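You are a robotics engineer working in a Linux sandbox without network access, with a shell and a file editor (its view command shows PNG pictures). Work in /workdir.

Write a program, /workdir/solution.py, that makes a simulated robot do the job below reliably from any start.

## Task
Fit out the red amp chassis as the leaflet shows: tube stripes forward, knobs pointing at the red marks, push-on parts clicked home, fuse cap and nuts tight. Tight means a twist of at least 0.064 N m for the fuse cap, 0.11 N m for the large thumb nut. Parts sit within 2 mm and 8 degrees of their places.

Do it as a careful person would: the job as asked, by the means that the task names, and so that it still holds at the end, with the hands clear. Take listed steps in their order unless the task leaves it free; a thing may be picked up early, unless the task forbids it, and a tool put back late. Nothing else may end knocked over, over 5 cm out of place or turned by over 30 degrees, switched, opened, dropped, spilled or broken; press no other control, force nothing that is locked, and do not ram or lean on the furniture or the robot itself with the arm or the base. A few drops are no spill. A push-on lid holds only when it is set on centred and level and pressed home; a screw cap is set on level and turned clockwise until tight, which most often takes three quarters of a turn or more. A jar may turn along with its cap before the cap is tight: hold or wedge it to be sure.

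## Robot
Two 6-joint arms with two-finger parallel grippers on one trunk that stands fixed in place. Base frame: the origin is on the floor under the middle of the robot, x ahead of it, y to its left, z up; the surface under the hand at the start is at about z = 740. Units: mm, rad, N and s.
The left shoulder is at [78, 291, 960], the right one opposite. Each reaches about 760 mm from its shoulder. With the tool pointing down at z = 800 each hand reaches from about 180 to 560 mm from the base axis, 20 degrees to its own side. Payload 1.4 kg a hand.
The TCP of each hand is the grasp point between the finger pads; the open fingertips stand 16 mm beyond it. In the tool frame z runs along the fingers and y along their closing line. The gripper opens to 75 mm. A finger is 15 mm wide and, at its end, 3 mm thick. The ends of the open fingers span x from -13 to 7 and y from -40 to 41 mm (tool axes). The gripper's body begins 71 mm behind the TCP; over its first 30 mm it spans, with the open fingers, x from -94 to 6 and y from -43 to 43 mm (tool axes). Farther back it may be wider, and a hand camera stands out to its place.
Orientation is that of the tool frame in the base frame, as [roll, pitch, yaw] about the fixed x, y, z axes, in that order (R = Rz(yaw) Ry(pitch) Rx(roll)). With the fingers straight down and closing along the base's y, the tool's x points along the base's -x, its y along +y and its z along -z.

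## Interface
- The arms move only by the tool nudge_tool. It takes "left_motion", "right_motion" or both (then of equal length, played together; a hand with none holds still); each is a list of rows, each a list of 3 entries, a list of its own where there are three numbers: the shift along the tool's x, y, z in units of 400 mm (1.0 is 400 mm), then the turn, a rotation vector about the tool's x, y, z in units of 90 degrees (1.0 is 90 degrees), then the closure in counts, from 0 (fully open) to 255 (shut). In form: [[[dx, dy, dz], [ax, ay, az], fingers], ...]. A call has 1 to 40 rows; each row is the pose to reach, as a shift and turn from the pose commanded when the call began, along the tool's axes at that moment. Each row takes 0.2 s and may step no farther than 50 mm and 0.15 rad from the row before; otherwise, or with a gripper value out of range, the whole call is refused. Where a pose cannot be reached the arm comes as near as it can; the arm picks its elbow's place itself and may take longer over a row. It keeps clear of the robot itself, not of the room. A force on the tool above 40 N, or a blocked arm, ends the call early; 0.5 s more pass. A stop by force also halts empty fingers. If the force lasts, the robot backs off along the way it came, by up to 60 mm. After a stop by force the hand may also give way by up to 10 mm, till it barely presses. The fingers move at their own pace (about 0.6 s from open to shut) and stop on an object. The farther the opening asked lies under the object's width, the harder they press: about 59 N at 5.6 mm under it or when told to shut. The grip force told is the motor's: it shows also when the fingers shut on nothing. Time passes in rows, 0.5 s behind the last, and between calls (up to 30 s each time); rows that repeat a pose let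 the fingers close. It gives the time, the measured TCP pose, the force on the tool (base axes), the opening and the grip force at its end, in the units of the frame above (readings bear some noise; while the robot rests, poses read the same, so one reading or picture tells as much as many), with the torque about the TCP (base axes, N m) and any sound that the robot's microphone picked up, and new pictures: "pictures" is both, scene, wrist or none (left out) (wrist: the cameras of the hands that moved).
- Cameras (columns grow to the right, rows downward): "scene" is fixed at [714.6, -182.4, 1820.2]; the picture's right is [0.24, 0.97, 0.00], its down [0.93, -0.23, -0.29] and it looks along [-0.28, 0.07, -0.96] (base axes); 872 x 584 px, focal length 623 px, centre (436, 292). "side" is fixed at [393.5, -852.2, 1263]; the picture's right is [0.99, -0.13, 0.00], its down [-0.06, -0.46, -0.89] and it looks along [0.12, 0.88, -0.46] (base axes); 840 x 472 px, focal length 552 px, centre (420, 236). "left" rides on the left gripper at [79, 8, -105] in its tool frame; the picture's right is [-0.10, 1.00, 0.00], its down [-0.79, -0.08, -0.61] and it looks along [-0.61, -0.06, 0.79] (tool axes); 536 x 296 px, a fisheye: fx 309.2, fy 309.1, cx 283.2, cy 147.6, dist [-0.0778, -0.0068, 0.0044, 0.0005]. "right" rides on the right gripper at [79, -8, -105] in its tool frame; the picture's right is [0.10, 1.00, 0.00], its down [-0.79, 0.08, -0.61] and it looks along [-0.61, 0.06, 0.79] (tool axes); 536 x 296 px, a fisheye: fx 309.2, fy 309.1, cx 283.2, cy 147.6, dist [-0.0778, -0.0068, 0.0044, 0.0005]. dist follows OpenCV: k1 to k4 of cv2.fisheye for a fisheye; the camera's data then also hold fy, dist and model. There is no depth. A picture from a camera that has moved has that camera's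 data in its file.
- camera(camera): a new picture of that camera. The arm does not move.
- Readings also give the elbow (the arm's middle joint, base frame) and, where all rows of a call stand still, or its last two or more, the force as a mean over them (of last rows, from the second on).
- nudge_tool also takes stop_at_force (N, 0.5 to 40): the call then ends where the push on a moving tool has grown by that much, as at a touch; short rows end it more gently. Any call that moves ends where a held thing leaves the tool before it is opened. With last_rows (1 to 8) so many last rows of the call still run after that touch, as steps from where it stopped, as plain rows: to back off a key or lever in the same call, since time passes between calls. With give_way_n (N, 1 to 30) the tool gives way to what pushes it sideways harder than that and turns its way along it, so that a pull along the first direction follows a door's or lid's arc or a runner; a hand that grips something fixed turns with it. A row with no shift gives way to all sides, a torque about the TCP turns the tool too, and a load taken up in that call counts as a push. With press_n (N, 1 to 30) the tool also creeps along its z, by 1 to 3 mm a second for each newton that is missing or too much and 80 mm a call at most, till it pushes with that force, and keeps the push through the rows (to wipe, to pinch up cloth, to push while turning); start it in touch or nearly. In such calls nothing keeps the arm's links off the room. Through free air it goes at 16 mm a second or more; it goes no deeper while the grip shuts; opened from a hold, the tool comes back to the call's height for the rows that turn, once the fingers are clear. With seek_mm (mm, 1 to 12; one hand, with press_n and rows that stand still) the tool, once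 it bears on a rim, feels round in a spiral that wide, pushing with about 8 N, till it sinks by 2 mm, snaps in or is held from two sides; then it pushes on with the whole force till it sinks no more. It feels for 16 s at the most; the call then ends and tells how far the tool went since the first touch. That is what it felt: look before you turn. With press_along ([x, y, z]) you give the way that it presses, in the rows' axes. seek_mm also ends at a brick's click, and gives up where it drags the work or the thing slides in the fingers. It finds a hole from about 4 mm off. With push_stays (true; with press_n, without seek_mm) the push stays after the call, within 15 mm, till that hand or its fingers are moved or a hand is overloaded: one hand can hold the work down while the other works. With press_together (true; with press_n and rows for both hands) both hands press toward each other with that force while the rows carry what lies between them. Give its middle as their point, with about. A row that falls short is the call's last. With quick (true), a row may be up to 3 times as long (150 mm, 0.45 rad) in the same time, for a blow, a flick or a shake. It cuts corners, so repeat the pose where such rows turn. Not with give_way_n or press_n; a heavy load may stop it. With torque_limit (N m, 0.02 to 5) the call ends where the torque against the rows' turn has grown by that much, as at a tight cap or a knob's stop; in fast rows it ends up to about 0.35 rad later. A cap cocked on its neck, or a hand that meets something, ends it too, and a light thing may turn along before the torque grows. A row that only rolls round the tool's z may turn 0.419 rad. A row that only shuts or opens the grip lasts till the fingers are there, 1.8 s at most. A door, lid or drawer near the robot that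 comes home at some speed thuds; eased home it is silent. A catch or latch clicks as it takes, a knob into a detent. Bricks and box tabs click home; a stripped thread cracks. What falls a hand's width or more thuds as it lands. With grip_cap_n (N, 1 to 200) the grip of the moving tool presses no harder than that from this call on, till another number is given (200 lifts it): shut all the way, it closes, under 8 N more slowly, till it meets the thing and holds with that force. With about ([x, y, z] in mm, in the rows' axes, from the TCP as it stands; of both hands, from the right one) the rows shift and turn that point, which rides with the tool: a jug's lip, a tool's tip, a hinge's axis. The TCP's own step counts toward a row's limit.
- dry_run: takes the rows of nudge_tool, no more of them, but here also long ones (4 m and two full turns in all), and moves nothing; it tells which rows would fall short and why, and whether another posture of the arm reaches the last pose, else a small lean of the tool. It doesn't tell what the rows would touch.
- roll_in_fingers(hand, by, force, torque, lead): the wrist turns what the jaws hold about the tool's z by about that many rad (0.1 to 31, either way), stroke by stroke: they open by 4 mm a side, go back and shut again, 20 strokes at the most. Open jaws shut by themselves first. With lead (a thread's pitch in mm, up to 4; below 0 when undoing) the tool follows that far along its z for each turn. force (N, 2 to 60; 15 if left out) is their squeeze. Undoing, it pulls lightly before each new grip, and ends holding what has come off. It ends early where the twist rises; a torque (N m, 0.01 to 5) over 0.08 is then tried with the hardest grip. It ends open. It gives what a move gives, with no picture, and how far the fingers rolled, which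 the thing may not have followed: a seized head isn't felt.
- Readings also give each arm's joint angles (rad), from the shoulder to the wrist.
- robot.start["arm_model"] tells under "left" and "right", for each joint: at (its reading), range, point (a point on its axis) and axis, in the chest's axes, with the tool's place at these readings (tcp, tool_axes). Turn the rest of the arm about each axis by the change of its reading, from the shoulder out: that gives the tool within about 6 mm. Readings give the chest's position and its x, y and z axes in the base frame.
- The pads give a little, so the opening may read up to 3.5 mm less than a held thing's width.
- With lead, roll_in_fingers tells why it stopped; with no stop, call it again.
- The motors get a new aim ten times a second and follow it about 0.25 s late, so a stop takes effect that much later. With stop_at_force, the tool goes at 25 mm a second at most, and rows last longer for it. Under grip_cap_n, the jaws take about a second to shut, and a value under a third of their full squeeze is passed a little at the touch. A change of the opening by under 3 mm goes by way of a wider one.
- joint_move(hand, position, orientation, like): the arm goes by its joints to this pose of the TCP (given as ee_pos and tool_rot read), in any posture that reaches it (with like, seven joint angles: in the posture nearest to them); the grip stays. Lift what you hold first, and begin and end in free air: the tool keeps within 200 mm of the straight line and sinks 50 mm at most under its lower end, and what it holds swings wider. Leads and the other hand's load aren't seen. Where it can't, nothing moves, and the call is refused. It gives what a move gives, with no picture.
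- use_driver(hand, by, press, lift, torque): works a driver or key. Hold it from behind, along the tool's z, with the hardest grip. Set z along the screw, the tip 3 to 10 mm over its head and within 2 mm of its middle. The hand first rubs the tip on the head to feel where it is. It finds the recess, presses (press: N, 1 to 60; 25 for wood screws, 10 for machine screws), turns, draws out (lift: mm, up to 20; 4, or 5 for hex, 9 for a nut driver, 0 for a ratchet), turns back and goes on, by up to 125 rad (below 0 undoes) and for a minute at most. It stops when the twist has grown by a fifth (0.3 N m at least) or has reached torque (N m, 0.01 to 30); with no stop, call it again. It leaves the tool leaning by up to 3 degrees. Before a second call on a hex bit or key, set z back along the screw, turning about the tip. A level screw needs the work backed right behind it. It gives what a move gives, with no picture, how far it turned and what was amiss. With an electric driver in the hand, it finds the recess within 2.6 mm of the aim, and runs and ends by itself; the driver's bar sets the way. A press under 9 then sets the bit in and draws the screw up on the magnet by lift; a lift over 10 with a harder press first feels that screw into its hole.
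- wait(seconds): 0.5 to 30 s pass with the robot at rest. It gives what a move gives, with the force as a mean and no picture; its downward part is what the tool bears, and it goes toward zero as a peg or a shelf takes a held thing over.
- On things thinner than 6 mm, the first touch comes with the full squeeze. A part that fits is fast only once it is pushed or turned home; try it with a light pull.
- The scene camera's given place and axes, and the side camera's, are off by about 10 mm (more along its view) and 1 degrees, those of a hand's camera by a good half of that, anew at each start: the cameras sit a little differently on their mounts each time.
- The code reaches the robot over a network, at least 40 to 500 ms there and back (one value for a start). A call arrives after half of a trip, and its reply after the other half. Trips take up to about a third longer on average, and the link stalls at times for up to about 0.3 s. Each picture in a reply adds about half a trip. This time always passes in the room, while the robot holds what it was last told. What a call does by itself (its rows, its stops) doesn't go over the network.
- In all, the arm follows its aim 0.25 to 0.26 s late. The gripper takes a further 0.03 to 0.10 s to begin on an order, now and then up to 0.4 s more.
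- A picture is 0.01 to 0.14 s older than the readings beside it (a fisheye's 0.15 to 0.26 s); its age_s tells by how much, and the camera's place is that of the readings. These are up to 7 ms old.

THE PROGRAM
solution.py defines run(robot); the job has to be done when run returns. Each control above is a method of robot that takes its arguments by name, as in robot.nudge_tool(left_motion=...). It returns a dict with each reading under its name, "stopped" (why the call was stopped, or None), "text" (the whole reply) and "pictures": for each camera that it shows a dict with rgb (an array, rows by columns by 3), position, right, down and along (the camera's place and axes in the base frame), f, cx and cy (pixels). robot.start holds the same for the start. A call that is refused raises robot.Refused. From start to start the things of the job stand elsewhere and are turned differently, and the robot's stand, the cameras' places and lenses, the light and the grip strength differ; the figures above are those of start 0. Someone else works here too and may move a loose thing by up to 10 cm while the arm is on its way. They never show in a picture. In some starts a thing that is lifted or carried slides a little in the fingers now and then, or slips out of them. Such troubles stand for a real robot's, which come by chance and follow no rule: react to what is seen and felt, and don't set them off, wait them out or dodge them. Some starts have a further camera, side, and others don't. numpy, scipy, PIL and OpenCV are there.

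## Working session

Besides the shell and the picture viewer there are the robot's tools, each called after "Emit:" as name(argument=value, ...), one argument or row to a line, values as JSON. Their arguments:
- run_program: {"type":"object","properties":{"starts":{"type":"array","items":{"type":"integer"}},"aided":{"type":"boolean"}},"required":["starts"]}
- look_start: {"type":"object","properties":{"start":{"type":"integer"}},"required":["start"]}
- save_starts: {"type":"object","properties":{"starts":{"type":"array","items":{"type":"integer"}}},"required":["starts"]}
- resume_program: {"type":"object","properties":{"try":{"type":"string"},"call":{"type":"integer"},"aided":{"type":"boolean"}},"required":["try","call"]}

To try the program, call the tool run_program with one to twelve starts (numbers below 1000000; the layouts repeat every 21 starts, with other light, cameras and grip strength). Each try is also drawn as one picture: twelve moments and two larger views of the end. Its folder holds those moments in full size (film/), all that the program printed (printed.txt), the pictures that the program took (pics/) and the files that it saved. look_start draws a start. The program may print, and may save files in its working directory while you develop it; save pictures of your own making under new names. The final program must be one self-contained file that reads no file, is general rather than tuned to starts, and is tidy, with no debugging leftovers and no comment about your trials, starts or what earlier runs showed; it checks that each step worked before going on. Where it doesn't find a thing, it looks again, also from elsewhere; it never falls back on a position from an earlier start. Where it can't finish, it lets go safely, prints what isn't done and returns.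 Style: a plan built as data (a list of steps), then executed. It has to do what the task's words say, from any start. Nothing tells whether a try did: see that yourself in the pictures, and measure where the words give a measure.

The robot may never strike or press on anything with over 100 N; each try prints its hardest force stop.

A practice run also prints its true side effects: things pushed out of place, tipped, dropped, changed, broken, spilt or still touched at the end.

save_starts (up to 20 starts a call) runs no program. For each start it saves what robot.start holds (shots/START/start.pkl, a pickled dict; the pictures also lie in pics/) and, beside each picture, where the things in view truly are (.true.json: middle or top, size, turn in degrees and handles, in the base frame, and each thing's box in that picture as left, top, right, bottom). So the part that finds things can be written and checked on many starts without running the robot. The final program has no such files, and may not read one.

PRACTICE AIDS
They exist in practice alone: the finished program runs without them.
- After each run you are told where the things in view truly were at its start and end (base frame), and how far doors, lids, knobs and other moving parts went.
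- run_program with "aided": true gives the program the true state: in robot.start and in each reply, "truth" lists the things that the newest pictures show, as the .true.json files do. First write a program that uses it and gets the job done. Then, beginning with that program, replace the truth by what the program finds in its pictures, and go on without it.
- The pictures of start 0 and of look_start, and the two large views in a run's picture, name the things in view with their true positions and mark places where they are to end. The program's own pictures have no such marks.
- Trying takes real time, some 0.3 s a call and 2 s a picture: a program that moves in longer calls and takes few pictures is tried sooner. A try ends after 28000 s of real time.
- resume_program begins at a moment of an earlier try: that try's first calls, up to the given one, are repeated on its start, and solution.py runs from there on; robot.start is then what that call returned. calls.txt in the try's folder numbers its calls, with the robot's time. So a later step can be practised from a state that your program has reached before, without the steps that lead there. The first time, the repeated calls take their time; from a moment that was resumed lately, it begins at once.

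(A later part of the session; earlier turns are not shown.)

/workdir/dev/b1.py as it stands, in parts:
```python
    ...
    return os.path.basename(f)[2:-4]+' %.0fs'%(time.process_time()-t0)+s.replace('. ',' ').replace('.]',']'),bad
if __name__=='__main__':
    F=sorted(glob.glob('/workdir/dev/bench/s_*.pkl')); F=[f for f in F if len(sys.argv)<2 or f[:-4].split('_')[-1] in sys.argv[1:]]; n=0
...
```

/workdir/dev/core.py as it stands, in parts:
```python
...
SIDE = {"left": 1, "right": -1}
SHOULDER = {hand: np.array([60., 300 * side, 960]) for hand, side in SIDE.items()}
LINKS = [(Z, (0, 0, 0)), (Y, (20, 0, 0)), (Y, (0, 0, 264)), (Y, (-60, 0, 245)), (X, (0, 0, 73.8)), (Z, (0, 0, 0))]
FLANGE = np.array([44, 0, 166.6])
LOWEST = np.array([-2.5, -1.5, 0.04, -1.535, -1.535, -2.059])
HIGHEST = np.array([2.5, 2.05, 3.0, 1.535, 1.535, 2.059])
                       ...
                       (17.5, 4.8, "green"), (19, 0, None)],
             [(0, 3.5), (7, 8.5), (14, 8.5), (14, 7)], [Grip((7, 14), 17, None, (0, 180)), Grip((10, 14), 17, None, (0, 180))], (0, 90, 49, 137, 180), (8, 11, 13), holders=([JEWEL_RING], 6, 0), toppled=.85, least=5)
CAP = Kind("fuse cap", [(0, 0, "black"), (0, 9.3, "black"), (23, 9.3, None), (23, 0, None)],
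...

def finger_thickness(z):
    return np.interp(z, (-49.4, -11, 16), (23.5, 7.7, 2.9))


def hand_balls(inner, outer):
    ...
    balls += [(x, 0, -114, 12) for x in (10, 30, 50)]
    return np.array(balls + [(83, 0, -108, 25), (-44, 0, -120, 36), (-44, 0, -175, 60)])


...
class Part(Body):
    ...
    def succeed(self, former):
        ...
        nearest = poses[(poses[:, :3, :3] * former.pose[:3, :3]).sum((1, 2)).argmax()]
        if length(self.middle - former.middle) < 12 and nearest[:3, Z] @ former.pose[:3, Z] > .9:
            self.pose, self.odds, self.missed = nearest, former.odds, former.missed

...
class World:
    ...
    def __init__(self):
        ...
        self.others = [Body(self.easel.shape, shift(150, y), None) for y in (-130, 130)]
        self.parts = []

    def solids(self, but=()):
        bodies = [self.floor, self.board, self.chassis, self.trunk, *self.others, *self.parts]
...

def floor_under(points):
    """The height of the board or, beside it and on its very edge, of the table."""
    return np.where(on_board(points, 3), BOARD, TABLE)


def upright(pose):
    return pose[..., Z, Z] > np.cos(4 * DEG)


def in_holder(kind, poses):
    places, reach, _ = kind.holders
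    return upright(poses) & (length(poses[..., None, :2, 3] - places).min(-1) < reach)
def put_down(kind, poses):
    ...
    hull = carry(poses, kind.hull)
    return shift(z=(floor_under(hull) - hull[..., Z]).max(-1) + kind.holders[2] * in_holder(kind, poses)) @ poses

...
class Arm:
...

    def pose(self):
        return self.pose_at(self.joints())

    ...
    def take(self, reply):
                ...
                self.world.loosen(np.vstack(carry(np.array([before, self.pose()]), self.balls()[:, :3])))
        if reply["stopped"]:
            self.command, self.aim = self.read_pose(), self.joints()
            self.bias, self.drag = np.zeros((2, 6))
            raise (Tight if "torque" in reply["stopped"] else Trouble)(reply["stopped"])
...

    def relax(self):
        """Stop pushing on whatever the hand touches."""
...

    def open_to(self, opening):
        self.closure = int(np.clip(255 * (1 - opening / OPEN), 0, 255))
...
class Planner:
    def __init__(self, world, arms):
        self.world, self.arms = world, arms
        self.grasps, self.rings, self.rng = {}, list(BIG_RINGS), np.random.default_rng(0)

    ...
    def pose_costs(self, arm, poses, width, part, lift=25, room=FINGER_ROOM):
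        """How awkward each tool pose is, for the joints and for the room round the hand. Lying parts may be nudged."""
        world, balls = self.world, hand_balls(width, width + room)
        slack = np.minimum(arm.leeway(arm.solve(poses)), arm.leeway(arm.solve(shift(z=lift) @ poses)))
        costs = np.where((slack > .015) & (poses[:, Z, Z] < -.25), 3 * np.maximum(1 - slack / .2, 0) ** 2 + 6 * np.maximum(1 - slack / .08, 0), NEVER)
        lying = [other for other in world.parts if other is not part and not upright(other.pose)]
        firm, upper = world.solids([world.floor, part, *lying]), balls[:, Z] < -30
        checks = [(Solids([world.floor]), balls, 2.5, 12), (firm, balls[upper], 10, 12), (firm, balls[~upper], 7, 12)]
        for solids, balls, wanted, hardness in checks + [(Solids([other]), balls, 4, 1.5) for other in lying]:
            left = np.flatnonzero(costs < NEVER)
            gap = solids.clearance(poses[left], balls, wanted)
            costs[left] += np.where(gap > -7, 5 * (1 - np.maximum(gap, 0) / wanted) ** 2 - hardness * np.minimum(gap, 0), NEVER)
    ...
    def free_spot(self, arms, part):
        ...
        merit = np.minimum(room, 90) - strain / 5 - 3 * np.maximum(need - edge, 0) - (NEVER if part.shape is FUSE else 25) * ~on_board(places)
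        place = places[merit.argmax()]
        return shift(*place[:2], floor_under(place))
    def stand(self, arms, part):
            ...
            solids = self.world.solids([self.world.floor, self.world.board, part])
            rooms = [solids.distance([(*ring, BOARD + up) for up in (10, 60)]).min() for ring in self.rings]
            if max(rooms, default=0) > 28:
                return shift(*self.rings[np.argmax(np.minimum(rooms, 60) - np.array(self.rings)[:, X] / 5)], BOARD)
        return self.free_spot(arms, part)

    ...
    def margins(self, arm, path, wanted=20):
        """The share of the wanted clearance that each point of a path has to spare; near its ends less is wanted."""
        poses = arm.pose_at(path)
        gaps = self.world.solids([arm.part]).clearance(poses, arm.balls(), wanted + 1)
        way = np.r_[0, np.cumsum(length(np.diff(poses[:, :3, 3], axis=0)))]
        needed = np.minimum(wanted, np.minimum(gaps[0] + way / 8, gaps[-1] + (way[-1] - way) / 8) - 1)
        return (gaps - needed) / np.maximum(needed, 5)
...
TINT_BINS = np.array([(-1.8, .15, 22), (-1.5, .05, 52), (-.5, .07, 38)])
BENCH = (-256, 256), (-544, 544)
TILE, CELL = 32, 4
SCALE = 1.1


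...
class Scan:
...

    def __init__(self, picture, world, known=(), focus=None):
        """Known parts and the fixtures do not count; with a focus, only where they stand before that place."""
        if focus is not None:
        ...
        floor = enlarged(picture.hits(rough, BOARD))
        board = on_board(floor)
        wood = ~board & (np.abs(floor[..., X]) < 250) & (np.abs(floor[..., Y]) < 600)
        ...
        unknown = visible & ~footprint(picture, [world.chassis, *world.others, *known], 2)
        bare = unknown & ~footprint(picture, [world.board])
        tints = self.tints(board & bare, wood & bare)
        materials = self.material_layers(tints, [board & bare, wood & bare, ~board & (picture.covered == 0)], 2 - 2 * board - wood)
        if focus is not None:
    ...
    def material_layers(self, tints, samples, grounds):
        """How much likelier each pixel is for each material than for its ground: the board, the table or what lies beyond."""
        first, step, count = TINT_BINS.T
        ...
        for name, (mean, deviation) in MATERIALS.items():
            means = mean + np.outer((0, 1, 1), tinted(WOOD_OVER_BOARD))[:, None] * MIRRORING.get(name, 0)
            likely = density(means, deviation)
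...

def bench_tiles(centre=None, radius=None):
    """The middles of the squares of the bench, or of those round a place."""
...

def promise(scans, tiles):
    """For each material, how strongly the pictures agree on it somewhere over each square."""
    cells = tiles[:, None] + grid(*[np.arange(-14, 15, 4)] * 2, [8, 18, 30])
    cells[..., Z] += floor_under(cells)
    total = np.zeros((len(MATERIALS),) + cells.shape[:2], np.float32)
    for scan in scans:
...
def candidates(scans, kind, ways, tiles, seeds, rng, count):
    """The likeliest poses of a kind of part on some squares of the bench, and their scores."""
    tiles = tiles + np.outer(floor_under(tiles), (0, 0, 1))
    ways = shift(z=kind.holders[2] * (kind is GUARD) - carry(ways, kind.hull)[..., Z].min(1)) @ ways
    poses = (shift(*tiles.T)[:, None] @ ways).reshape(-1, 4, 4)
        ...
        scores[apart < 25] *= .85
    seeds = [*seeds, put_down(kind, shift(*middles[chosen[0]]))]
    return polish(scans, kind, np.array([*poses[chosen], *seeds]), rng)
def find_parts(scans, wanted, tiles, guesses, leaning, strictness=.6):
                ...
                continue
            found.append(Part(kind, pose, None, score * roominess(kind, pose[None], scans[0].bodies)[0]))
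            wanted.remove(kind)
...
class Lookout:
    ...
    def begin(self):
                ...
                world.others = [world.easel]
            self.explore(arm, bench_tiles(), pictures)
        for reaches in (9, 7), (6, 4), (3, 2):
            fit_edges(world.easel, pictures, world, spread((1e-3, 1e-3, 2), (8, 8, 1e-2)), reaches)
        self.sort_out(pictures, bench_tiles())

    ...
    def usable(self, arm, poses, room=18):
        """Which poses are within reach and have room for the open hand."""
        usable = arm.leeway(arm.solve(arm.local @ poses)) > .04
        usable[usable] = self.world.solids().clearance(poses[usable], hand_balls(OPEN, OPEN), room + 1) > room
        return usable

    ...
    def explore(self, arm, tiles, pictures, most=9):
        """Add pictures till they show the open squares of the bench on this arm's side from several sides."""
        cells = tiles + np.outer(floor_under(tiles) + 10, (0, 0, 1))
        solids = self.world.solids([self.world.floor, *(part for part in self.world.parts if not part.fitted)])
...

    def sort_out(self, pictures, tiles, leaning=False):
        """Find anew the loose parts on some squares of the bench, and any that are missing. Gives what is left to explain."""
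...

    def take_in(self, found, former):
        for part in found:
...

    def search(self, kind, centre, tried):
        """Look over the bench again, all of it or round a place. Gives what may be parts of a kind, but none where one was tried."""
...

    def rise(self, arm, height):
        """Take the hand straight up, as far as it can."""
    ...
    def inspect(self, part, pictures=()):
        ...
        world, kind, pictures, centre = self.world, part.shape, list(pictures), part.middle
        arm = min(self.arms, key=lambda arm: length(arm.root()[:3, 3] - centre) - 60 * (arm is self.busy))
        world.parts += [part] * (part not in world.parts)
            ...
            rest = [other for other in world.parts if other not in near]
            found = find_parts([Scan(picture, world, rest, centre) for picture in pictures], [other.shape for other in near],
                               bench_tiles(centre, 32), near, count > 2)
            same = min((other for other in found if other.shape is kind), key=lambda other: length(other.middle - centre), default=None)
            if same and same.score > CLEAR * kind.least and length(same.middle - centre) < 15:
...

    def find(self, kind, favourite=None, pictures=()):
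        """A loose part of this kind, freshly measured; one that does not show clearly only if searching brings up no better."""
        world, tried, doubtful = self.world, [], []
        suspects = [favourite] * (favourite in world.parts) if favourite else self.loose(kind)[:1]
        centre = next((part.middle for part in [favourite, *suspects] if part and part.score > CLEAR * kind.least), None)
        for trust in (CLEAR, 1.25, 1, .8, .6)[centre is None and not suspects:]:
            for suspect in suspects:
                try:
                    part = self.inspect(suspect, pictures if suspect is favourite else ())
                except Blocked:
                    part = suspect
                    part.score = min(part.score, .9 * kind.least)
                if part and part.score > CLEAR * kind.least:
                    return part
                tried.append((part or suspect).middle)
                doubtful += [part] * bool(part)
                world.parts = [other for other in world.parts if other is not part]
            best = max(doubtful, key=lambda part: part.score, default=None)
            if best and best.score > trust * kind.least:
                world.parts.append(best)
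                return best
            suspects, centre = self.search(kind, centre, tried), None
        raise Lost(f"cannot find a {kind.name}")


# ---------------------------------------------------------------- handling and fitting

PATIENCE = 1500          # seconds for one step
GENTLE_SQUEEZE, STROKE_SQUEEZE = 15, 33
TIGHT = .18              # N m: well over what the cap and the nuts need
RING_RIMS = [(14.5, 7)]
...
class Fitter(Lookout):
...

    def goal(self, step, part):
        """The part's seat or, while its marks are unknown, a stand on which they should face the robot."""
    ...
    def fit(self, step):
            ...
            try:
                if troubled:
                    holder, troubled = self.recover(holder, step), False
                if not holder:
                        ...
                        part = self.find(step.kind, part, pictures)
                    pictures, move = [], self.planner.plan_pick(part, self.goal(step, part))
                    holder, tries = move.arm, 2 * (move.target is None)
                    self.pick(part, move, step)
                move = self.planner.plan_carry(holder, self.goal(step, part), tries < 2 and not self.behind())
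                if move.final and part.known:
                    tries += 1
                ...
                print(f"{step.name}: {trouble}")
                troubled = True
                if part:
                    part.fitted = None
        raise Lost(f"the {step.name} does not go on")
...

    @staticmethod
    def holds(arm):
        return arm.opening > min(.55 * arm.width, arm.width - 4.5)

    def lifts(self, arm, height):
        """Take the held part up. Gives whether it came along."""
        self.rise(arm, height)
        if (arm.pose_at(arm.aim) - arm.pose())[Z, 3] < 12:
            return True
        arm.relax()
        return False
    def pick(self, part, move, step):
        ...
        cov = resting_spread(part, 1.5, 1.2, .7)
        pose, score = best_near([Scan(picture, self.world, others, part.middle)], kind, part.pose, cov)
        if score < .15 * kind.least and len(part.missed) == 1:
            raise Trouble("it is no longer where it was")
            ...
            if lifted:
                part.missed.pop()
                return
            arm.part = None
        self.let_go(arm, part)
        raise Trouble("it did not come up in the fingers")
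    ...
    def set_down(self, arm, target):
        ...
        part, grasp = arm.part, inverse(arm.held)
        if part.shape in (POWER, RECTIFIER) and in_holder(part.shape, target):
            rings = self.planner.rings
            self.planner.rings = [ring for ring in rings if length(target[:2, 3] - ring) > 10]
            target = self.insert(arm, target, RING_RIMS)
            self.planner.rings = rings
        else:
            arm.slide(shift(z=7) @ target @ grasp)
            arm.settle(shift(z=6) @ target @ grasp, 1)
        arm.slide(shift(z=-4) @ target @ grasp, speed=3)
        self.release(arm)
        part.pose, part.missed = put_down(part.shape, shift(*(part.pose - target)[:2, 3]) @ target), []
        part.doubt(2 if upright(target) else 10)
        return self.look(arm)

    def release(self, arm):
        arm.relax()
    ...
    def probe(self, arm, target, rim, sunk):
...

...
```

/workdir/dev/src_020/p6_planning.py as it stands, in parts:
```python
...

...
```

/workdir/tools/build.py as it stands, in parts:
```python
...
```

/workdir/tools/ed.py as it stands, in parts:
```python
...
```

```bash
cd /workdir && sed -n 1,45p src/p1* && cat > /tmp/e3.py <<'E'
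from ed import *
# wrist motor
sub('p4','(-44, 0, -175, 60)])','(-44, 0, -175, 48)])')
sub('p4','''def finger_thickness''','''WRIST_MOTOR = np.array([(-50, 0, 73.8, 36)])


def finger_thickness''')
sub('p4','''for hand, side in SIDE.items()}


WRIST''','''for hand, side in SIDE.items()}
WRIST''')
sub('p5','''    def pose(self):
''','''    def wrist_at(self, q):
        return self.local @ self.root() @ joint_frames(q)[3]

    def room(self, q, balls, enough):
        """The least gap, up to enough, round the wrist and round balls that go with the hand."""
        solids = self.world.solids([self.part])
        return np.minimum(solids.clearance(self.pose_at(q), balls, enough), solids.clearance(self.wrist_at(q), WRIST_MOTOR, enough))

    def pose(self):
''')
sub('p5','''        if reply["stopped"]:
''','''        if reply["stopped"]:
            self.awkward += [self.aim] * bool(re.search("blocked|force", reply["stopped"]))
''')
between('p5','    def relax(self)','    def open_to','''    def relax(self, down=0):
        """Stop pushing on whatever the hand touches, but for aiming some mm further down."""
        self.send(self.solve(shift(z=-down) @ self.pose()), lead=False)

''')
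between('p6','        world, balls = self.world, hand_balls(width, width + room)','        costs = np.where((slack','''        world, balls, q = self.world, hand_balls(width, width + room), arm.solve(poses)
        slack = np.minimum(arm.leeway(q), arm.leeway(arm.solve(shift(z=lift) @ poses)))
''')
sub('p6','''(firm, balls[~upper], 7, 12)]
''','''(firm, balls[~upper], 7, 12), (firm, WRIST_MOTOR, 10, 12)]
''')
sub('p6','gap = solids.clearance(poses[left], balls, wanted)','gap = solids.clearance(arm.wrist_at(q[left]) if balls is WRIST_MOTOR else poses[left], balls, wanted)')
between('p6','''        poses = arm.pose_at(path)
        gaps = self.world''','        needed =','''        gaps = arm.room(path, arm.balls(), wanted + 1)
        way = np.r_[0, np.cumsum(length(np.diff(arm.pose_at(path)[:, :3, 3], axis=0)))]
''')
between('p8','        usable = arm.leeway(arm.solve(arm.local','        return usable','''        q = arm.solve(arm.local @ poses)
        usable = arm.leeway(q) > .04
        usable[usable] = arm.room(q[usable], hand_balls(OPEN, OPEN), room + 1) > room
''')
# failures, deck
sub('p4','''        self.parts = []

''','''        self.parts, self.failures = [], []

    def failed(self, places, reach):
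        """How often something has gone wrong near each place."""
        return sum(length(np.subtract(places, place)[..., :2]) < reach for place in self.failures)

    def over_deck(self, points):
        return (np.abs(carry(inverse(self.chassis.pose), points)[..., :2]) < (95, 170)).all(-1)

    def tiles(self, centre=None, radius=np.inf):
        """The middles of the squares of the bench, or of those round a place, which may be on the chassis."""
        tiles = grid(*(np.arange(low, high, TILE) + TILE / 2 for low, high in BENCH), [0])
        if centre is not None:
            tiles = tiles[length(tiles[:, :2] - centre[:2]) < radius + TILE / 2]
            tiles = tiles[self.over_deck(tiles * .95)] + (0, 0, DECK) if self.over_deck([centre])[0] else tiles
        return on_floor(tiles)

''')
sub('p4','WRIST_MOTOR =','BENCH, TILE = [(-256, 256), (-544, 544)], 32\nWRIST_MOTOR =')
sub('p7','''BENCH = (-256, 256), (-544, 544)
TILE, CELL = 32, 4
SCALE = 1.1
''','''CELL = 4                 # mm between the places at which a part is first tried
SCALE = 1.1              # pixels per mm at which a near picture is read
''')
between('p7','def bench_tiles','def promise','')
between('p4','def floor_under','def upright','''def floor_under(points):
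    """The height of the board; beside it and on its very edge, of the table; high up over its middle, of the deck."""
    high = (points[..., Z] > DECK - 25) & (np.abs(points[..., :2]) < (120, 220)).all(-1)
    return np.where(high, DECK, np.where(on_board(points, 3), BOARD, TABLE))


def on_floor(points):
    return np.concatenate([points[..., :2], floor_under(points)[..., None]], -1)


''')
sub('p4','''    return shift(z=(floor_under(hull) - hull[..., Z]).max(-1) + kind''','''    heights = hull[..., Z].copy()
    hull[..., Z] = heights.min(-1, keepdims=True)
    return shift(z=(floor_under(hull) - heights).max(-1) + kind''')
sub('p7','''    cells = tiles[:, None] + grid(*[np.arange(-14, 15, 4)] * 2, [8, 18, 30])
    cells[..., Z] += floor_under(cells)
''','''    offsets = grid(*[np.arange(-14, 15, 4)] * 2, [8, 18, 30])
    cells = on_floor(tiles[:, None] + offsets * (1, 1, 0)) + offsets * (0, 0, 1)
''')
sub('p7','''    tiles = tiles + np.outer(floor_under(tiles), (0, 0, 1))
''','')
sub('p7','put_down(kind, shift(*middles[chosen[0]]))]','put_down(kind, shift(*middles[chosen[0], :2], tiles[0, Z]))]')
sub('p7','''known=(), focus=None):
        """Known parts and the fixtures do not count; with a focus, only where they stand before that place."""''','''known=(), focus=None, on_deck=False):
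        """Known parts and the fixtures do not count; with a focus, only where they stand before that place."""''')
between('p7','        board = on_board(floor)','        bare = unknown','''        chassis = footprint(picture, [world.chassis], 2)
        deck = chassis & on_deck
        board = on_board(floor) & ~deck
        wood = ~board & ~deck & (np.abs(floor[..., X]) < 250) & (np.abs(floor[..., Y]) < 600)
        visible = (picture.covered == 0) & ~footprint(picture, [world.board], 5, above=800)
        visible &= ~footprint(picture, [world.chassis] * int(on_deck), 2, above=DECK + 3)
        unknown = visible & (deck | ~chassis) & ~footprint(picture, [*world.others, *known], 2)
''')
sub('p7','''        materials = self.material_layers(tints, [board & bare, wood & bare, ~board & (picture.covered == 0)], 2 - 2 * board - wood)''',
'''        samples = [board & bare, wood & bare, ~board & (picture.covered == 0), deck & unknown]
        materials = self.material_layers(tints, samples, 2 - 2 * board - wood + deck)''')
sub('p7','the board, the table or what lies beyond.','the board, the table, what lies beyond or the deck.')
sub('p7','np.outer((0, 1, 1), tinted','np.outer((0, 1, 1, 1), tinted')
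sub('p7','''            found.append(Part(kind, pose, None, score * room''','''            found.append(Part(kind, pose, None, score * room''')
sub('p4','''        if length(self.middle - former.middle) < 12 and''','''        apart = length(self.middle - former.middle)
        self.score = np.clip(former.score, self.score, self.score * (1 + 2 * np.exp(-apart / 12)))
        if apart < 12 and''')
sub('p3','toppled=.85, least=5)','toppled=.85, least=4)')
sub('p8','self.explore(arm, bench_tiles(), pictures)','self.explore(arm, world.tiles(), pictures)')
sub('p8','self.sort_out(pictures, bench_tiles())','self.sort_out(pictures, world.tiles())')
sub('p8','cells = tiles + np.outer(floor_under(tiles) + 10, (0, 0, 1))','cells = tiles + (0, 0, 10)')
between('p8','    def sort_out','    def take_in','''    def sort_out(self, pictures, tiles, leaning=False, refuted=()):
        """Find anew the loose parts on some squares, and any that are missing. Gives what is left to explain."""
        world, on_deck = self.world, tiles[:, Z].max() == DECK
        former = [part for part in world.parts if not part.fitted and world.over_deck([part.middle])[0] == on_deck
                  and length(tiles[:, :2] - part.middle[:2]).min() < TILE * .7]
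        world.parts = [part for part in world.parts if part not in former]
        scans = [Scan(picture, world, [*world.parts, *refuted], None, on_deck) for picture in pictures]
        self.take_in(find_parts(scans, [part.shape for part in former] if on_deck else self.missing(), tiles, former, leaning), former)
        return scans

''')
between('p8','    def search(self','    def rise','''    def search(self, kind, tiles, tried):
        """Look over some squares again. Gives what may be parts of a kind, other than those already tried."""
        pictures = []
        if self.busy:
            self.rise(self.busy, OVER_ALL_PARTS - self.busy.pose()[Z, 3])
        for arm in sorted(self.arms, key=lambda arm: arm is not self.busy):
            self.explore(arm, tiles, pictures)
        self.park()
        scans = self.sort_out([*pictures, self.overview()], tiles, True, tried)
        suspects = self.loose(kind) + find_parts(scans, [kind] * (2 + len(tiles) // 200), tiles, [], True, .35)
        return sorted(suspects, key=lambda part: -min(part.score, 2 * kind.least))

''')
sub('p8','''            found = find_parts([Scan(picture, world, rest, centre) for picture in pictures], [other.shape for other in near],
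                               bench_tiles(centre, 32), near, count > 2)
''','''            scans = [Scan(picture, world, rest, centre, world.over_deck([centre])[0]) for picture in pictures]
            found = find_parts(scans, [other.shape for other in near], world.tiles(centre, 32), near, count > 2, .5)
''')
between('p8','    def find(self',None,'''    def find(self, kind, favourite=None, pictures=()):
        """A loose part of this kind, freshly measured; one that does not show clearly only if searching brings up no better."""
        world, tried, doubtful = self.world, [], []
        suspects = [favourite] * (favourite in world.parts) if favourite else self.loose(kind)[:1]
        regions = [world.tiles(part.middle, 125) for part in [favourite, *suspects] if part and part.score > CLEAR * kind.least][:1]
        regions += [world.tiles(), world.tiles(world.chassis.pose[:3, 3]), world.tiles(), world.tiles(), None]

        def credit(part):
            return part.score / kind.least - world.failed(part.middle, 8) / 2

        for trust, tiles in zip((1.25, 1, .8, .6, .3, 0), regions):
            for suspect in suspects:
                try:
                    part = self.inspect(suspect, pictures if suspect is favourite else ())
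                except Blocked:
                    part = suspect
                    part.score = min(part.score, .9 * kind.least)
                if part and credit(part) > CLEAR:
                    return part
                tried.append(part or suspect)
                doubtful += [part] * bool(part)
                world.parts = [other for other in world.parts if other is not part]
            best = max(doubtful, key=credit, default=None)
            if best and credit(best) > trust:
                world.parts.append(best)
                return best
            if tiles is not None:
                suspects = self.search(kind, tiles, [part for part in tried if part in doubtful or part.score < CLEAR * kind.least])
        raise Lost(f"cannot find a {kind.name}")
''')
# stands
sub('p6','self.grasps, self.rings, self.rng = {}, list(BIG_RINGS), np.random.default_rng(0)','self.grasps, self.rng = {}, np.random.default_rng(0)')
between('p6','            rooms = [solids.distance','        return self.free_spot(arms, part)','''            rings = np.c_[BIG_RINGS, [BOARD] * len(BIG_RINGS)]
            rooms = np.minimum(*(solids.distance(rings + (0, 0, up)) for up in (10, 60))) * (self.world.failed(rings, 10) < 2)
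            if rooms.max() > 28:
                return shift(*rings[np.argmax(np.minimum(rooms, 60) - rings[:, X] / 5 - NEVER * (rooms <= 28))])
''')
sub('p6','place = places[merit.argmax()]','place = places[np.argmax(merit - 15 * self.world.failed(places, 40))]')
# fitting
between('p9','    def goal(self','        arm = min(self.arms','''    @staticmethod
    def ready(part):
        """Whether a part may go straight to its seat: its marks must be known, and the little jewel be taken squarely."""
        return part.known and (upright(part.pose) or part.shape is not JEWEL)

    def goal(self, step, part):
        """The part's seat or, till it is ready for that, a stand on which its marks should face the robot."""
        if self.ready(part):
            return Goal(self.seat(step), step.hover, bool(step.turns))
''')
sub('p9','''            try:
                if troubled:''','''            place = None
            try:
                if troubled:''')
sub('p9','''                    pictures, move = [], self.planner.plan_pick(part, self.goal(step, part))
''','''                    pictures, place = [], part.middle
                    move = self.planner.plan_pick(part, self.goal(step, part))
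''')
sub('p9','''                if move.final and part.known:''','''                place = move.target[:3, 3]
                if move.final and self.ready(part):''')
sub('p9','''                troubled = True
''','''                troubled = True
                self.world.failures += [place] * (place is not None)
''')
sub('p9','''        pose, score = best_near([Scan(picture, self.world, others, part.middle)], kind, part.pose, cov)
''','''        scan = Scan(picture, self.world, others, part.middle, self.world.over_deck([part.middle])[0] and not seated)
        pose, score = best_near([scan], kind, part.pose, cov)
''')
sub('p9','''                part.missed.pop()
                return
            arm.part = None
''','''                part.missed, part.score = part.missed[:-1], max(part.score, 2 * kind.least)
                return
            arm.part = None
        elif seated and not self.holds(arm):
            self.world.parts.remove(part)
''')
between('p9','''        if part.shape in (POWER, RECTIFIER) and in_holder''','        self.release(arm)','''        if part.shape in (POWER, RECTIFIER) and in_holder(part.shape, target):
            with suppress(Astray):
                target = self.insert(arm, target, RING_RIMS)
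            heights = [min(self.height(arm, target) - 4, 2), -4]
        else:
            arm.settle(shift(z=24) @ target @ grasp, 1)
            heights = 12, 4, -4
        for height in heights:
            arm.slide(shift(z=height) @ target @ grasp, speed=3)
            if (arm.pose() - arm.pose_at(arm.aim))[Z, 3] > 4.5:
                break
''')
sub('p9','''    def release(self, arm):
        arm.relax()''','''    def release(self, arm):
        arm.relax(2 * arm.part.latched)''')
sub('p9','raise Trouble("it does not find its way in")','raise Astray("it does not find its way in")')
E
PYTHONPATH=tools python3 /tmp/e3.py; grep -n "bench_tiles" src/* dev/*.py | grep -v core.py | cut -c1-80
```

```text
"""Fit out the amp chassis as its leaflet shows.

The world frame is that of the grey board (x away from the robot, y to its left, z as in the
base frame). Every part has its origin under its middle, z along its axis and, when it is
fitted, the axes of the chassis. Units are mm, rad and N.
"""
import copy
import re
from collections import Counter
from dataclasses import dataclass, field

import cv2
import numpy as np
from scipy.ndimage import gaussian_filter
from scipy.optimize import least_squares
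from scipy.spatial.transform import Rotation

DEG = np.pi / 180
X, Y, Z = 0, 1, 2


class Trouble(Exception):
    """A step did not work and may be tried again."""


class Lost(Exception):
    """The job cannot go on."""


class Blocked(Trouble):
    """There is no clear way for the arm."""


class Tight(Trouble):
    """A turn has met the twist at which it was to stop."""


# ---------------------------------------------------------------- poses and kinematics

def turn(axis, angle):
    """Rotation(s) about a coordinate axis, as 4 x 4 matrices."""
    angle = np.asarray(angle, float)
    i, j = (axis + 1) % 3, (axis + 2) % 3
    pose = np.zeros(angle.shape + (4, 4))
    pose[..., axis, axis] = pose[..., 3, 3] = 1
dev/an21.py:6:tiles=bench_tiles(c,20); print(promise(scans,tiles)[KNOB.materials
dev/b1.py:15:    found=find_parts([Scan(p,w,w.parts) for p in P],kinds,bench_til
dev/b2.py:14:        S=[Scan(p,w,rest,centre) for p in P]; found=find_parts(S,[o
dev/b3.py:23:        found=find_parts(S,[o.shape for o in near],bench_tiles(cent
dev/b5.py:5:    if not os.path.exists(c): pickle.dump([(p.shape.name,p.pose) for
dev/b5.py:7:    F=find_parts([Scan(p,w,w.parts) for p in P],[JEWEL]*4,bench_tile
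dev/b5.py:15:        for p in find_parts([Scan(p,w,rest,centre) for p in P],[JEW
dev/b6.py:19:        F=find_parts(S2,[JEWEL],bench_tiles(c,20),[Part(JEWEL,shift
dev/t13.py:6:poses,scores=candidates(S,kind,attitudes(kind,False),bench_tiles(m,
dev/t18.py:4:    w.parts=[Part(KINDS[n],p,None,20) for n,p in pickle.load(open('
dev/t2.py:18:    F=[(b.shape,b.pose,b.score) for b in find_parts(S,ALL,bench_til
dev/t5.py:14:        S=[Scan(p,w,w.parts,c) for p in Q[:2]]; R=[(b.shape,b.pose,
dev/t8.py:16:found=find_parts([Scan(p,w,w.parts) for p in P],kinds,bench_tiles()
dev/t9.py:12:P=[picture(e) for e in E]; S=[Scan(p,w,w.parts) for p in P]; tiles=
```

```bash
cd /workdir && cat > /tmp/e4.py <<'E'
from ed import *
sub('p1','from dataclasses','from contextlib import suppress\nfrom dataclasses')
sub('p1','''class Tight(Trouble):''','''class Astray(Trouble):
    """A part is not felt to go in."""


class Tight(Trouble):''')
between('p4','    def over_deck','    def tiles','''    def over_deck(self, points):
        x, y, z = (inverse(self.chassis.pose) @ shift(*np.transpose(points)))[..., :3, 3].T
        return (abs(x) < 97) & (abs(y) < 178) & (z >= DECK)

''')
sub('p4','''            tiles = tiles[self.over_deck(tiles * .95)] + (0, 0, DECK) if self.over_deck([centre])[0] else tiles
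''','''            if self.over_deck(centre):
                tiles[:, Z] = centre[Z]
                tiles = tiles[self.over_deck(tiles)]
''')
sub('p8','world.over_deck([part.middle])[0]','world.over_deck(part.middle)')
sub('p8','world.over_deck([centre])[0]','world.over_deck(centre)')
sub('p9','self.world.over_deck([part.middle])[0]','self.world.over_deck(part.middle)')
sub('p8','world.tiles(world.chassis.pose[:3, 3])','world.tiles(world.chassis.pose[:3, 3] + (0, 0, OVER_ALL_PARTS))')
sub('p8','[part for part in tried if part in doubtful or part.score < CLEAR * kind.least]','[part for part in tried[-6:] if part.score < CLEAR * kind.least]')
sub('/workdir/dev/lg.py','class Still','def bench_tiles(c=None,r=np.inf): return World().tiles(c,r)\nclass Still')
E
PYTHONPATH=tools python3 /tmp/e4.py; python3 tools/build.py; cat > dev/b7.py <<'E'
"""b7.py [starts] : planner costs of first picks, earlier parts fitted"""
from b1 import *
def setup(n):
    f=glob.glob('bench/s_*_%s.pkl'%n)[0]; E=pickle.load(open(f,'rb')); last={e['cam']:e for e in E if 'parts' in e}; w=world_of(last['right']); w.parts=[]; c='/tmp/found2_'+f[-7:]
    if not os.path.exists(c): pickle.dump([(p.shape.name,p.pose,p.score) for p in find_parts([Scan(picture(e),w,[]) for e in E],[s.kind for s in PLAN]+[DISH],bench_tiles(),[],False)],open(c,'wb'))
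    w.parts=[Part(KINDS[n],levelled(KINDS[n],p),None,s) for n,p,s in pickle.load(open(c,'rb'))]
    return f,E,w,Planner(w,[arm_of(last[h],w) for h in SIDE])
def one(n):
    cv2.setNumThreads(1); f,E,w,pl=setup(n); T=truths(E); s=f[-10:-4]
    for p in w.parts:
        d=min([length(m-p.middle) for k,m,t in T if k is p.shape],default=0)
        if d>12 and not(p.shape is NUT and p.score>25): s+=' | FALSE %s %s s%.0f'%(p.shape.name,p.middle[:2].round(),p.score)
    s+=''.join(' | MISS %s %s t%d'%(k.name,m[:2],t) for k,m,t in T if min([length(m-p.middle) for p in w.parts if k is p.shape],default=99)>12)
    for step in PLAN:
        L=sorted([p for p in w.parts if p.shape is step.kind and not p.fitted],key=pl.effort)
        if not L: continue
        p=L[0]; c=min((pl.rest_costs(a,p,p.pose)+pl.grasps_of(p.shape).cost).min() for a in pl.arms); g=Goal(w.chassis.pose@shift(*step.place),step.hover,bool(step.turns))
        if c>9: s+=' | %s %s t%.0f cost %.0f fetch %.0f'%(p.shape.name,p.middle[:2].round(),tilt_of(p.pose)/DEG,c,pl.plan_fetch(min(pl.arms,key=lambda a:length(a.root()[:3,3]-p.middle)),p).cost)
        if n=='253': s+=' | seat %s %s'%(step.name,np.array([g.rate(pl.rest_costs(a,p,g.pose,g.lift),pl.grasps_of(p.shape).poses).min() for a in pl.arms]))
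        p.pose,p.fitted=g.pose,step
    return s.replace('. ',' ').replace('.]',']')
if __name__=='__main__':
    with mp.Pool(2) as pool:
        for s in pool.imap(one,sys.argv[1:] or '252 253 254 255 256 257 258 259 260 156 157 137 138 160 161 141 123 124'.split()): print(s,flush=True)
E
cd dev; time python3 b7.py
```

```text
multiprocessing.pool.RemoteTraceback: 
"""
Traceback (most recent call last):
  File "/workdir/dev/b7.py", line 9, in one
    cv2.setNumThreads(1); f,E,w,pl=setup(n); T=truths(E); s=f[-10:-4]
                                   ~~~~~^^^
  File "/workdir/dev/b7.py", line 7, in setup
    return f,E,w,Planner(w,[arm_of(last[h],w) for h in SIDE])
                            ~~~~~~^^^^^^^^^^^
  File "/workdir/dev/lg.py", line 34, in arm_of
    hand=hand or e['cam']; a=Arm(Still(e),hand,w)
                                 ~~~~~^^^
  File "/workdir/dev/lg.py", line 32, in __init__
    def __init__(s,e): s.start=e['read']
                               ~^^^^^^^^
KeyError: 'read'
"""

The above exception was the direct cause of the following exception:

Traceback (most recent call last):
  File "/workdir/dev/b7.py", line 24, in <module>
    for s in pool.imap(one,sys.argv[1:] or '252 253 254 255 256 257 258 259 260 156 157 137 138 160 161 141 123 124'.split()): print(s,flush=True)
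             ~~~~~~~~~^^^^^^^^^^^^^^^^^^^^^^^^^^^^^^^^^^^^^^^^^^^^^^^^^^^^^^^^^^^^^^^^^^^^^^^^^^^^^^^^^^^^^^^^^^^^^^^^^^^^^^^
KeyError: 'read'

real	0m20.210s
user	0m39.288s
sys	0m0.474s
```

```bash
cd /workdir/dev; python3 - <<'E'
import pickle
E=pickle.load(open('bench/s_08_260.pkl','rb')); print(E[5].keys())
E
sed -i "s|s.start=e\['read'\]|s.start=e.get('read') or pickle.load(open('/workdir/shots/0/start.pkl','rb'))|; s|if hand==e\['cam'\]: a.errors|if hand==e['cam'] and 'errors' in e: a.errors|" lg.py; time python3 b7.py 2>&1 | tail -22
```

```text
dict_keys(['i', 'cam', 'tag', 'pic', 'n', 'c', 'truth', 'M', 'cov', 'guess', 'covered', 'mount', 'held', 'holding', 'chassis', 'easel', 'base', 'errors', 'parts'])
00_252 | rectifier [ -14 -354] t77 cost 51 fetch 0 | power tube [ 129 -156] t92 cost 1000 fetch 11
01_253 | seat first preamp tube [0 0] | seat second preamp tube [0 0] | seat first shield [2.6 2.1] | seat second shield [2.1 2.5] | seat rectifier [1.3 0 ] | seat first power tube [0.3 0 ] | seat second power tube [0.8 0.1] | seat first knob [0.1 0.1] | seat second knob [0 0] | seat third knob [0 0] | seat fuse [6.1 0.7] | seat pilot jewel [4.9 3.2] | seat fuse cap [13.5 11 ] | seat guard [0.3 0 ] | seat first thumb nut [8 7] | seat second thumb nut [1002.5    4.5]
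02_254
03_255 | rectifier [   1 -383] t99 cost 90 fetch 3
04_256 | rectifier [ -15 -355] t81 cost 36 fetch 1
05_257 | power tube [ -23 -269] t92 cost 31 fetch 3
06_258
07_259 | shield [144 197] t90 cost 25 fetch 2
08_260 | jewel [ 126 -166] t0 cost 1000 fetch 35
09_156 | FALSE jewel [-100 -301] s5 | MISS jewel [ 156 -293] t90 | rectifier [ -49 -340] t87 cost 47 fetch 2 | power tube [ 149 -319] t92 cost 28 fetch 1 | jewel [-100 -301] t0 cost 12 fetch 8
10_157 | preamp tube [ 67 202] t90 cost 23 fetch 3 | rectifier [  77 -435] t87 cost 67 fetch 3 | jewel [  13 -372] t137 cost 35 fetch 6
11_137 | FALSE knob [  -5 -177] s4 | MISS knob [-223  310] t0 | power tube [  -9 -200] t93 cost 79 fetch 2 | knob [  -5 -177] t91 cost 1000 fetch 16
12_138 | rectifier [ -68 -326] t86 cost 63 fetch 1 | power tube [  -6 -438] t92 cost 18 fetch 2 | power tube [ 139 -210] t100 cost 1000 fetch 0
13_160 | power tube [ 182 -258] t92 cost 58 fetch 4
14_161 | power tube [ 138 -224] t92 cost 1000 fetch 3
15_141 | rectifier [ -50 -236] t84 cost 9 fetch 2
18_123
19_124 | shield [150 261] t90 cost 16 fetch 2 | rectifier [ -47 -336] t85 cost 55 fetch 2
real	3m39.129s
user	6m54.839s
sys	0m1.864s
```

```bash
cd /workdir/dev; cat > t19.py <<'E'
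from b7 import *
f,E,w,pl=setup('260')
for step in PLAN[:11]:
    p=[p for p in w.parts if p.shape is step.kind and not p.fitted][0]; p.pose,p.fitted=w.chassis.pose@shift(*step.place),step
p=[p for p in w.parts if p.shape is JEWEL][0]; a=pl.arms[1]; print(a.root()[:3,3],w.chassis.pose[:3,3],p.middle,LOWEST/DEG,HIGHEST/DEG,HIGHEST_AT_EASE/DEG,STRAIGHT_ELBOW/DEG,a.errors[:6]/DEG)
m=pl.plan_fetch(a,p); T=p.pose@m.grasp; q=a.solve(T); print(m.cost,m.width,T[:3,:3]*10,T[:3,3]-p.middle,q/DEG,a.leeway(q))
b=hand_balls(m.width,m.width+6); pts=carry(T,b[:,:3])
for name,body in (('floor',w.floor),('board',w.board),('chassis',w.chassis),('easel',w.easel)):
    g=Solids([body]).distance(pts)-b[:,3]; k=g.argmin(); print(name,g[k],b[k],pts[k],Solids([body]).clearance(a.wrist_at(q)[None],WRIST_MOTOR,50))
rng=np.random.default_rng(0); S=rng.uniform((-180,-55,-60,10,7),(180,60,60,13,13),(200000,5)); yaw,pitch,roll,h,d=S.T
P=shift(z=h)@pointing(p.pose[:3,3],yaw*DEG,pitch*DEG)@turn(X,roll*DEG)@shift(z=-d); q=a.solve(P); lim=np.minimum(q-LOWEST,HIGHEST_AT_EASE-q).min(-1); el=(q[:,2]-STRAIGHT_ELBOW)/DEG; ok=(lim>.03)&(el>2); P,q,el,S=P[ok],q[ok],el[ok],S[ok]
g=w.solids([p,w.floor]).clearance(P,hand_balls(17,23),15); gf=Solids([w.floor]).clearance(P,hand_balls(17,23),5)
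for e in (2,6,10,14,18,22):
    k=np.argmax(np.where((el>e)&(gf>0),g,-99)); print(e,g[k],gf[k],S[k],q[k]/DEG)
E
python3 t19.py; python3 t13.py 137 knob -223 310
```

```text
[-488.9 -298.4  961.3] [-0.1  0.1  0. ] [ 126.1 -165.5  749.5] [-143.2  -85.9    2.3  -87.9  -87.9 -118. ] [143.2 117.5 171.9  87.9  87.9 118. ] [143.2 117.5 171.9  81.4  87.9 118. ] 13.760785111791238 [ 0.3  0.6 -0.2  2.7 -0.3  1.7]
34.687560658605534 20.0 [[-8.8 -0.4  4.8]
 [ 1.5  9.2  3.6]
 [-4.6  3.9 -8. ]] [-6.1 -4.6 12.1] [  6.4  81.1  30.1  36.8 -17.9  15. ] 0.028163233640876417
floor -0.7382446527481079 [  6.  -15.9  16.    0.6] [ 123.1 -178.1  739.9] [50.]
board 29.91478729248047 [  6.  -35.2 -46.1   2.7] [  94.1 -218.1  782.1] [50.]
chassis 0.07550621032714844 [  6.   30.  -33.7   2.3] [  97.3 -153.7  797.5] [50.]
easel 31.939969539642334 [-94.  -36.5 -53.    2.9] [ 178.5 -237.1  832.8] [50.]
2 0.099817276 0.9840454 [-11.   26.4 -25.9  12.3  13. ] [  6.4  82.1  27.8  38.6 -17.5  16.2]
6 0.099817276 0.9840454 [-11.   26.4 -25.9  12.3  13. ] [  6.4  82.1  27.8  38.6 -17.5  16.2]
10 0.099817276 0.9840454 [-11.   26.4 -25.9  12.3  13. ] [  6.4  82.1  27.8  38.6 -17.5  16.2]
14 0.099817276 0.9840454 [-11.   26.4 -25.9  12.3  13. ] [  6.4  82.1  27.8  38.6 -17.5  16.2]
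18 -2.1491468 2.8368287 [ 32.8  42.9 -14.   12.7  12.2] [  5.2  79.5  34.8  33.  -31.4 -23.5]
22 -2.7413175 1.563147 [ 17.   40.8 -23.6  12.6  12.9] [  4.4  78.   39.   28.2 -31.6 -11.3]
[-223.  310.  750.] 0 [  7.   5.  -9.  -1.  -9. -16.   3.] [  0.    0.  111.2 114.9 180.    0.    0. ]
```

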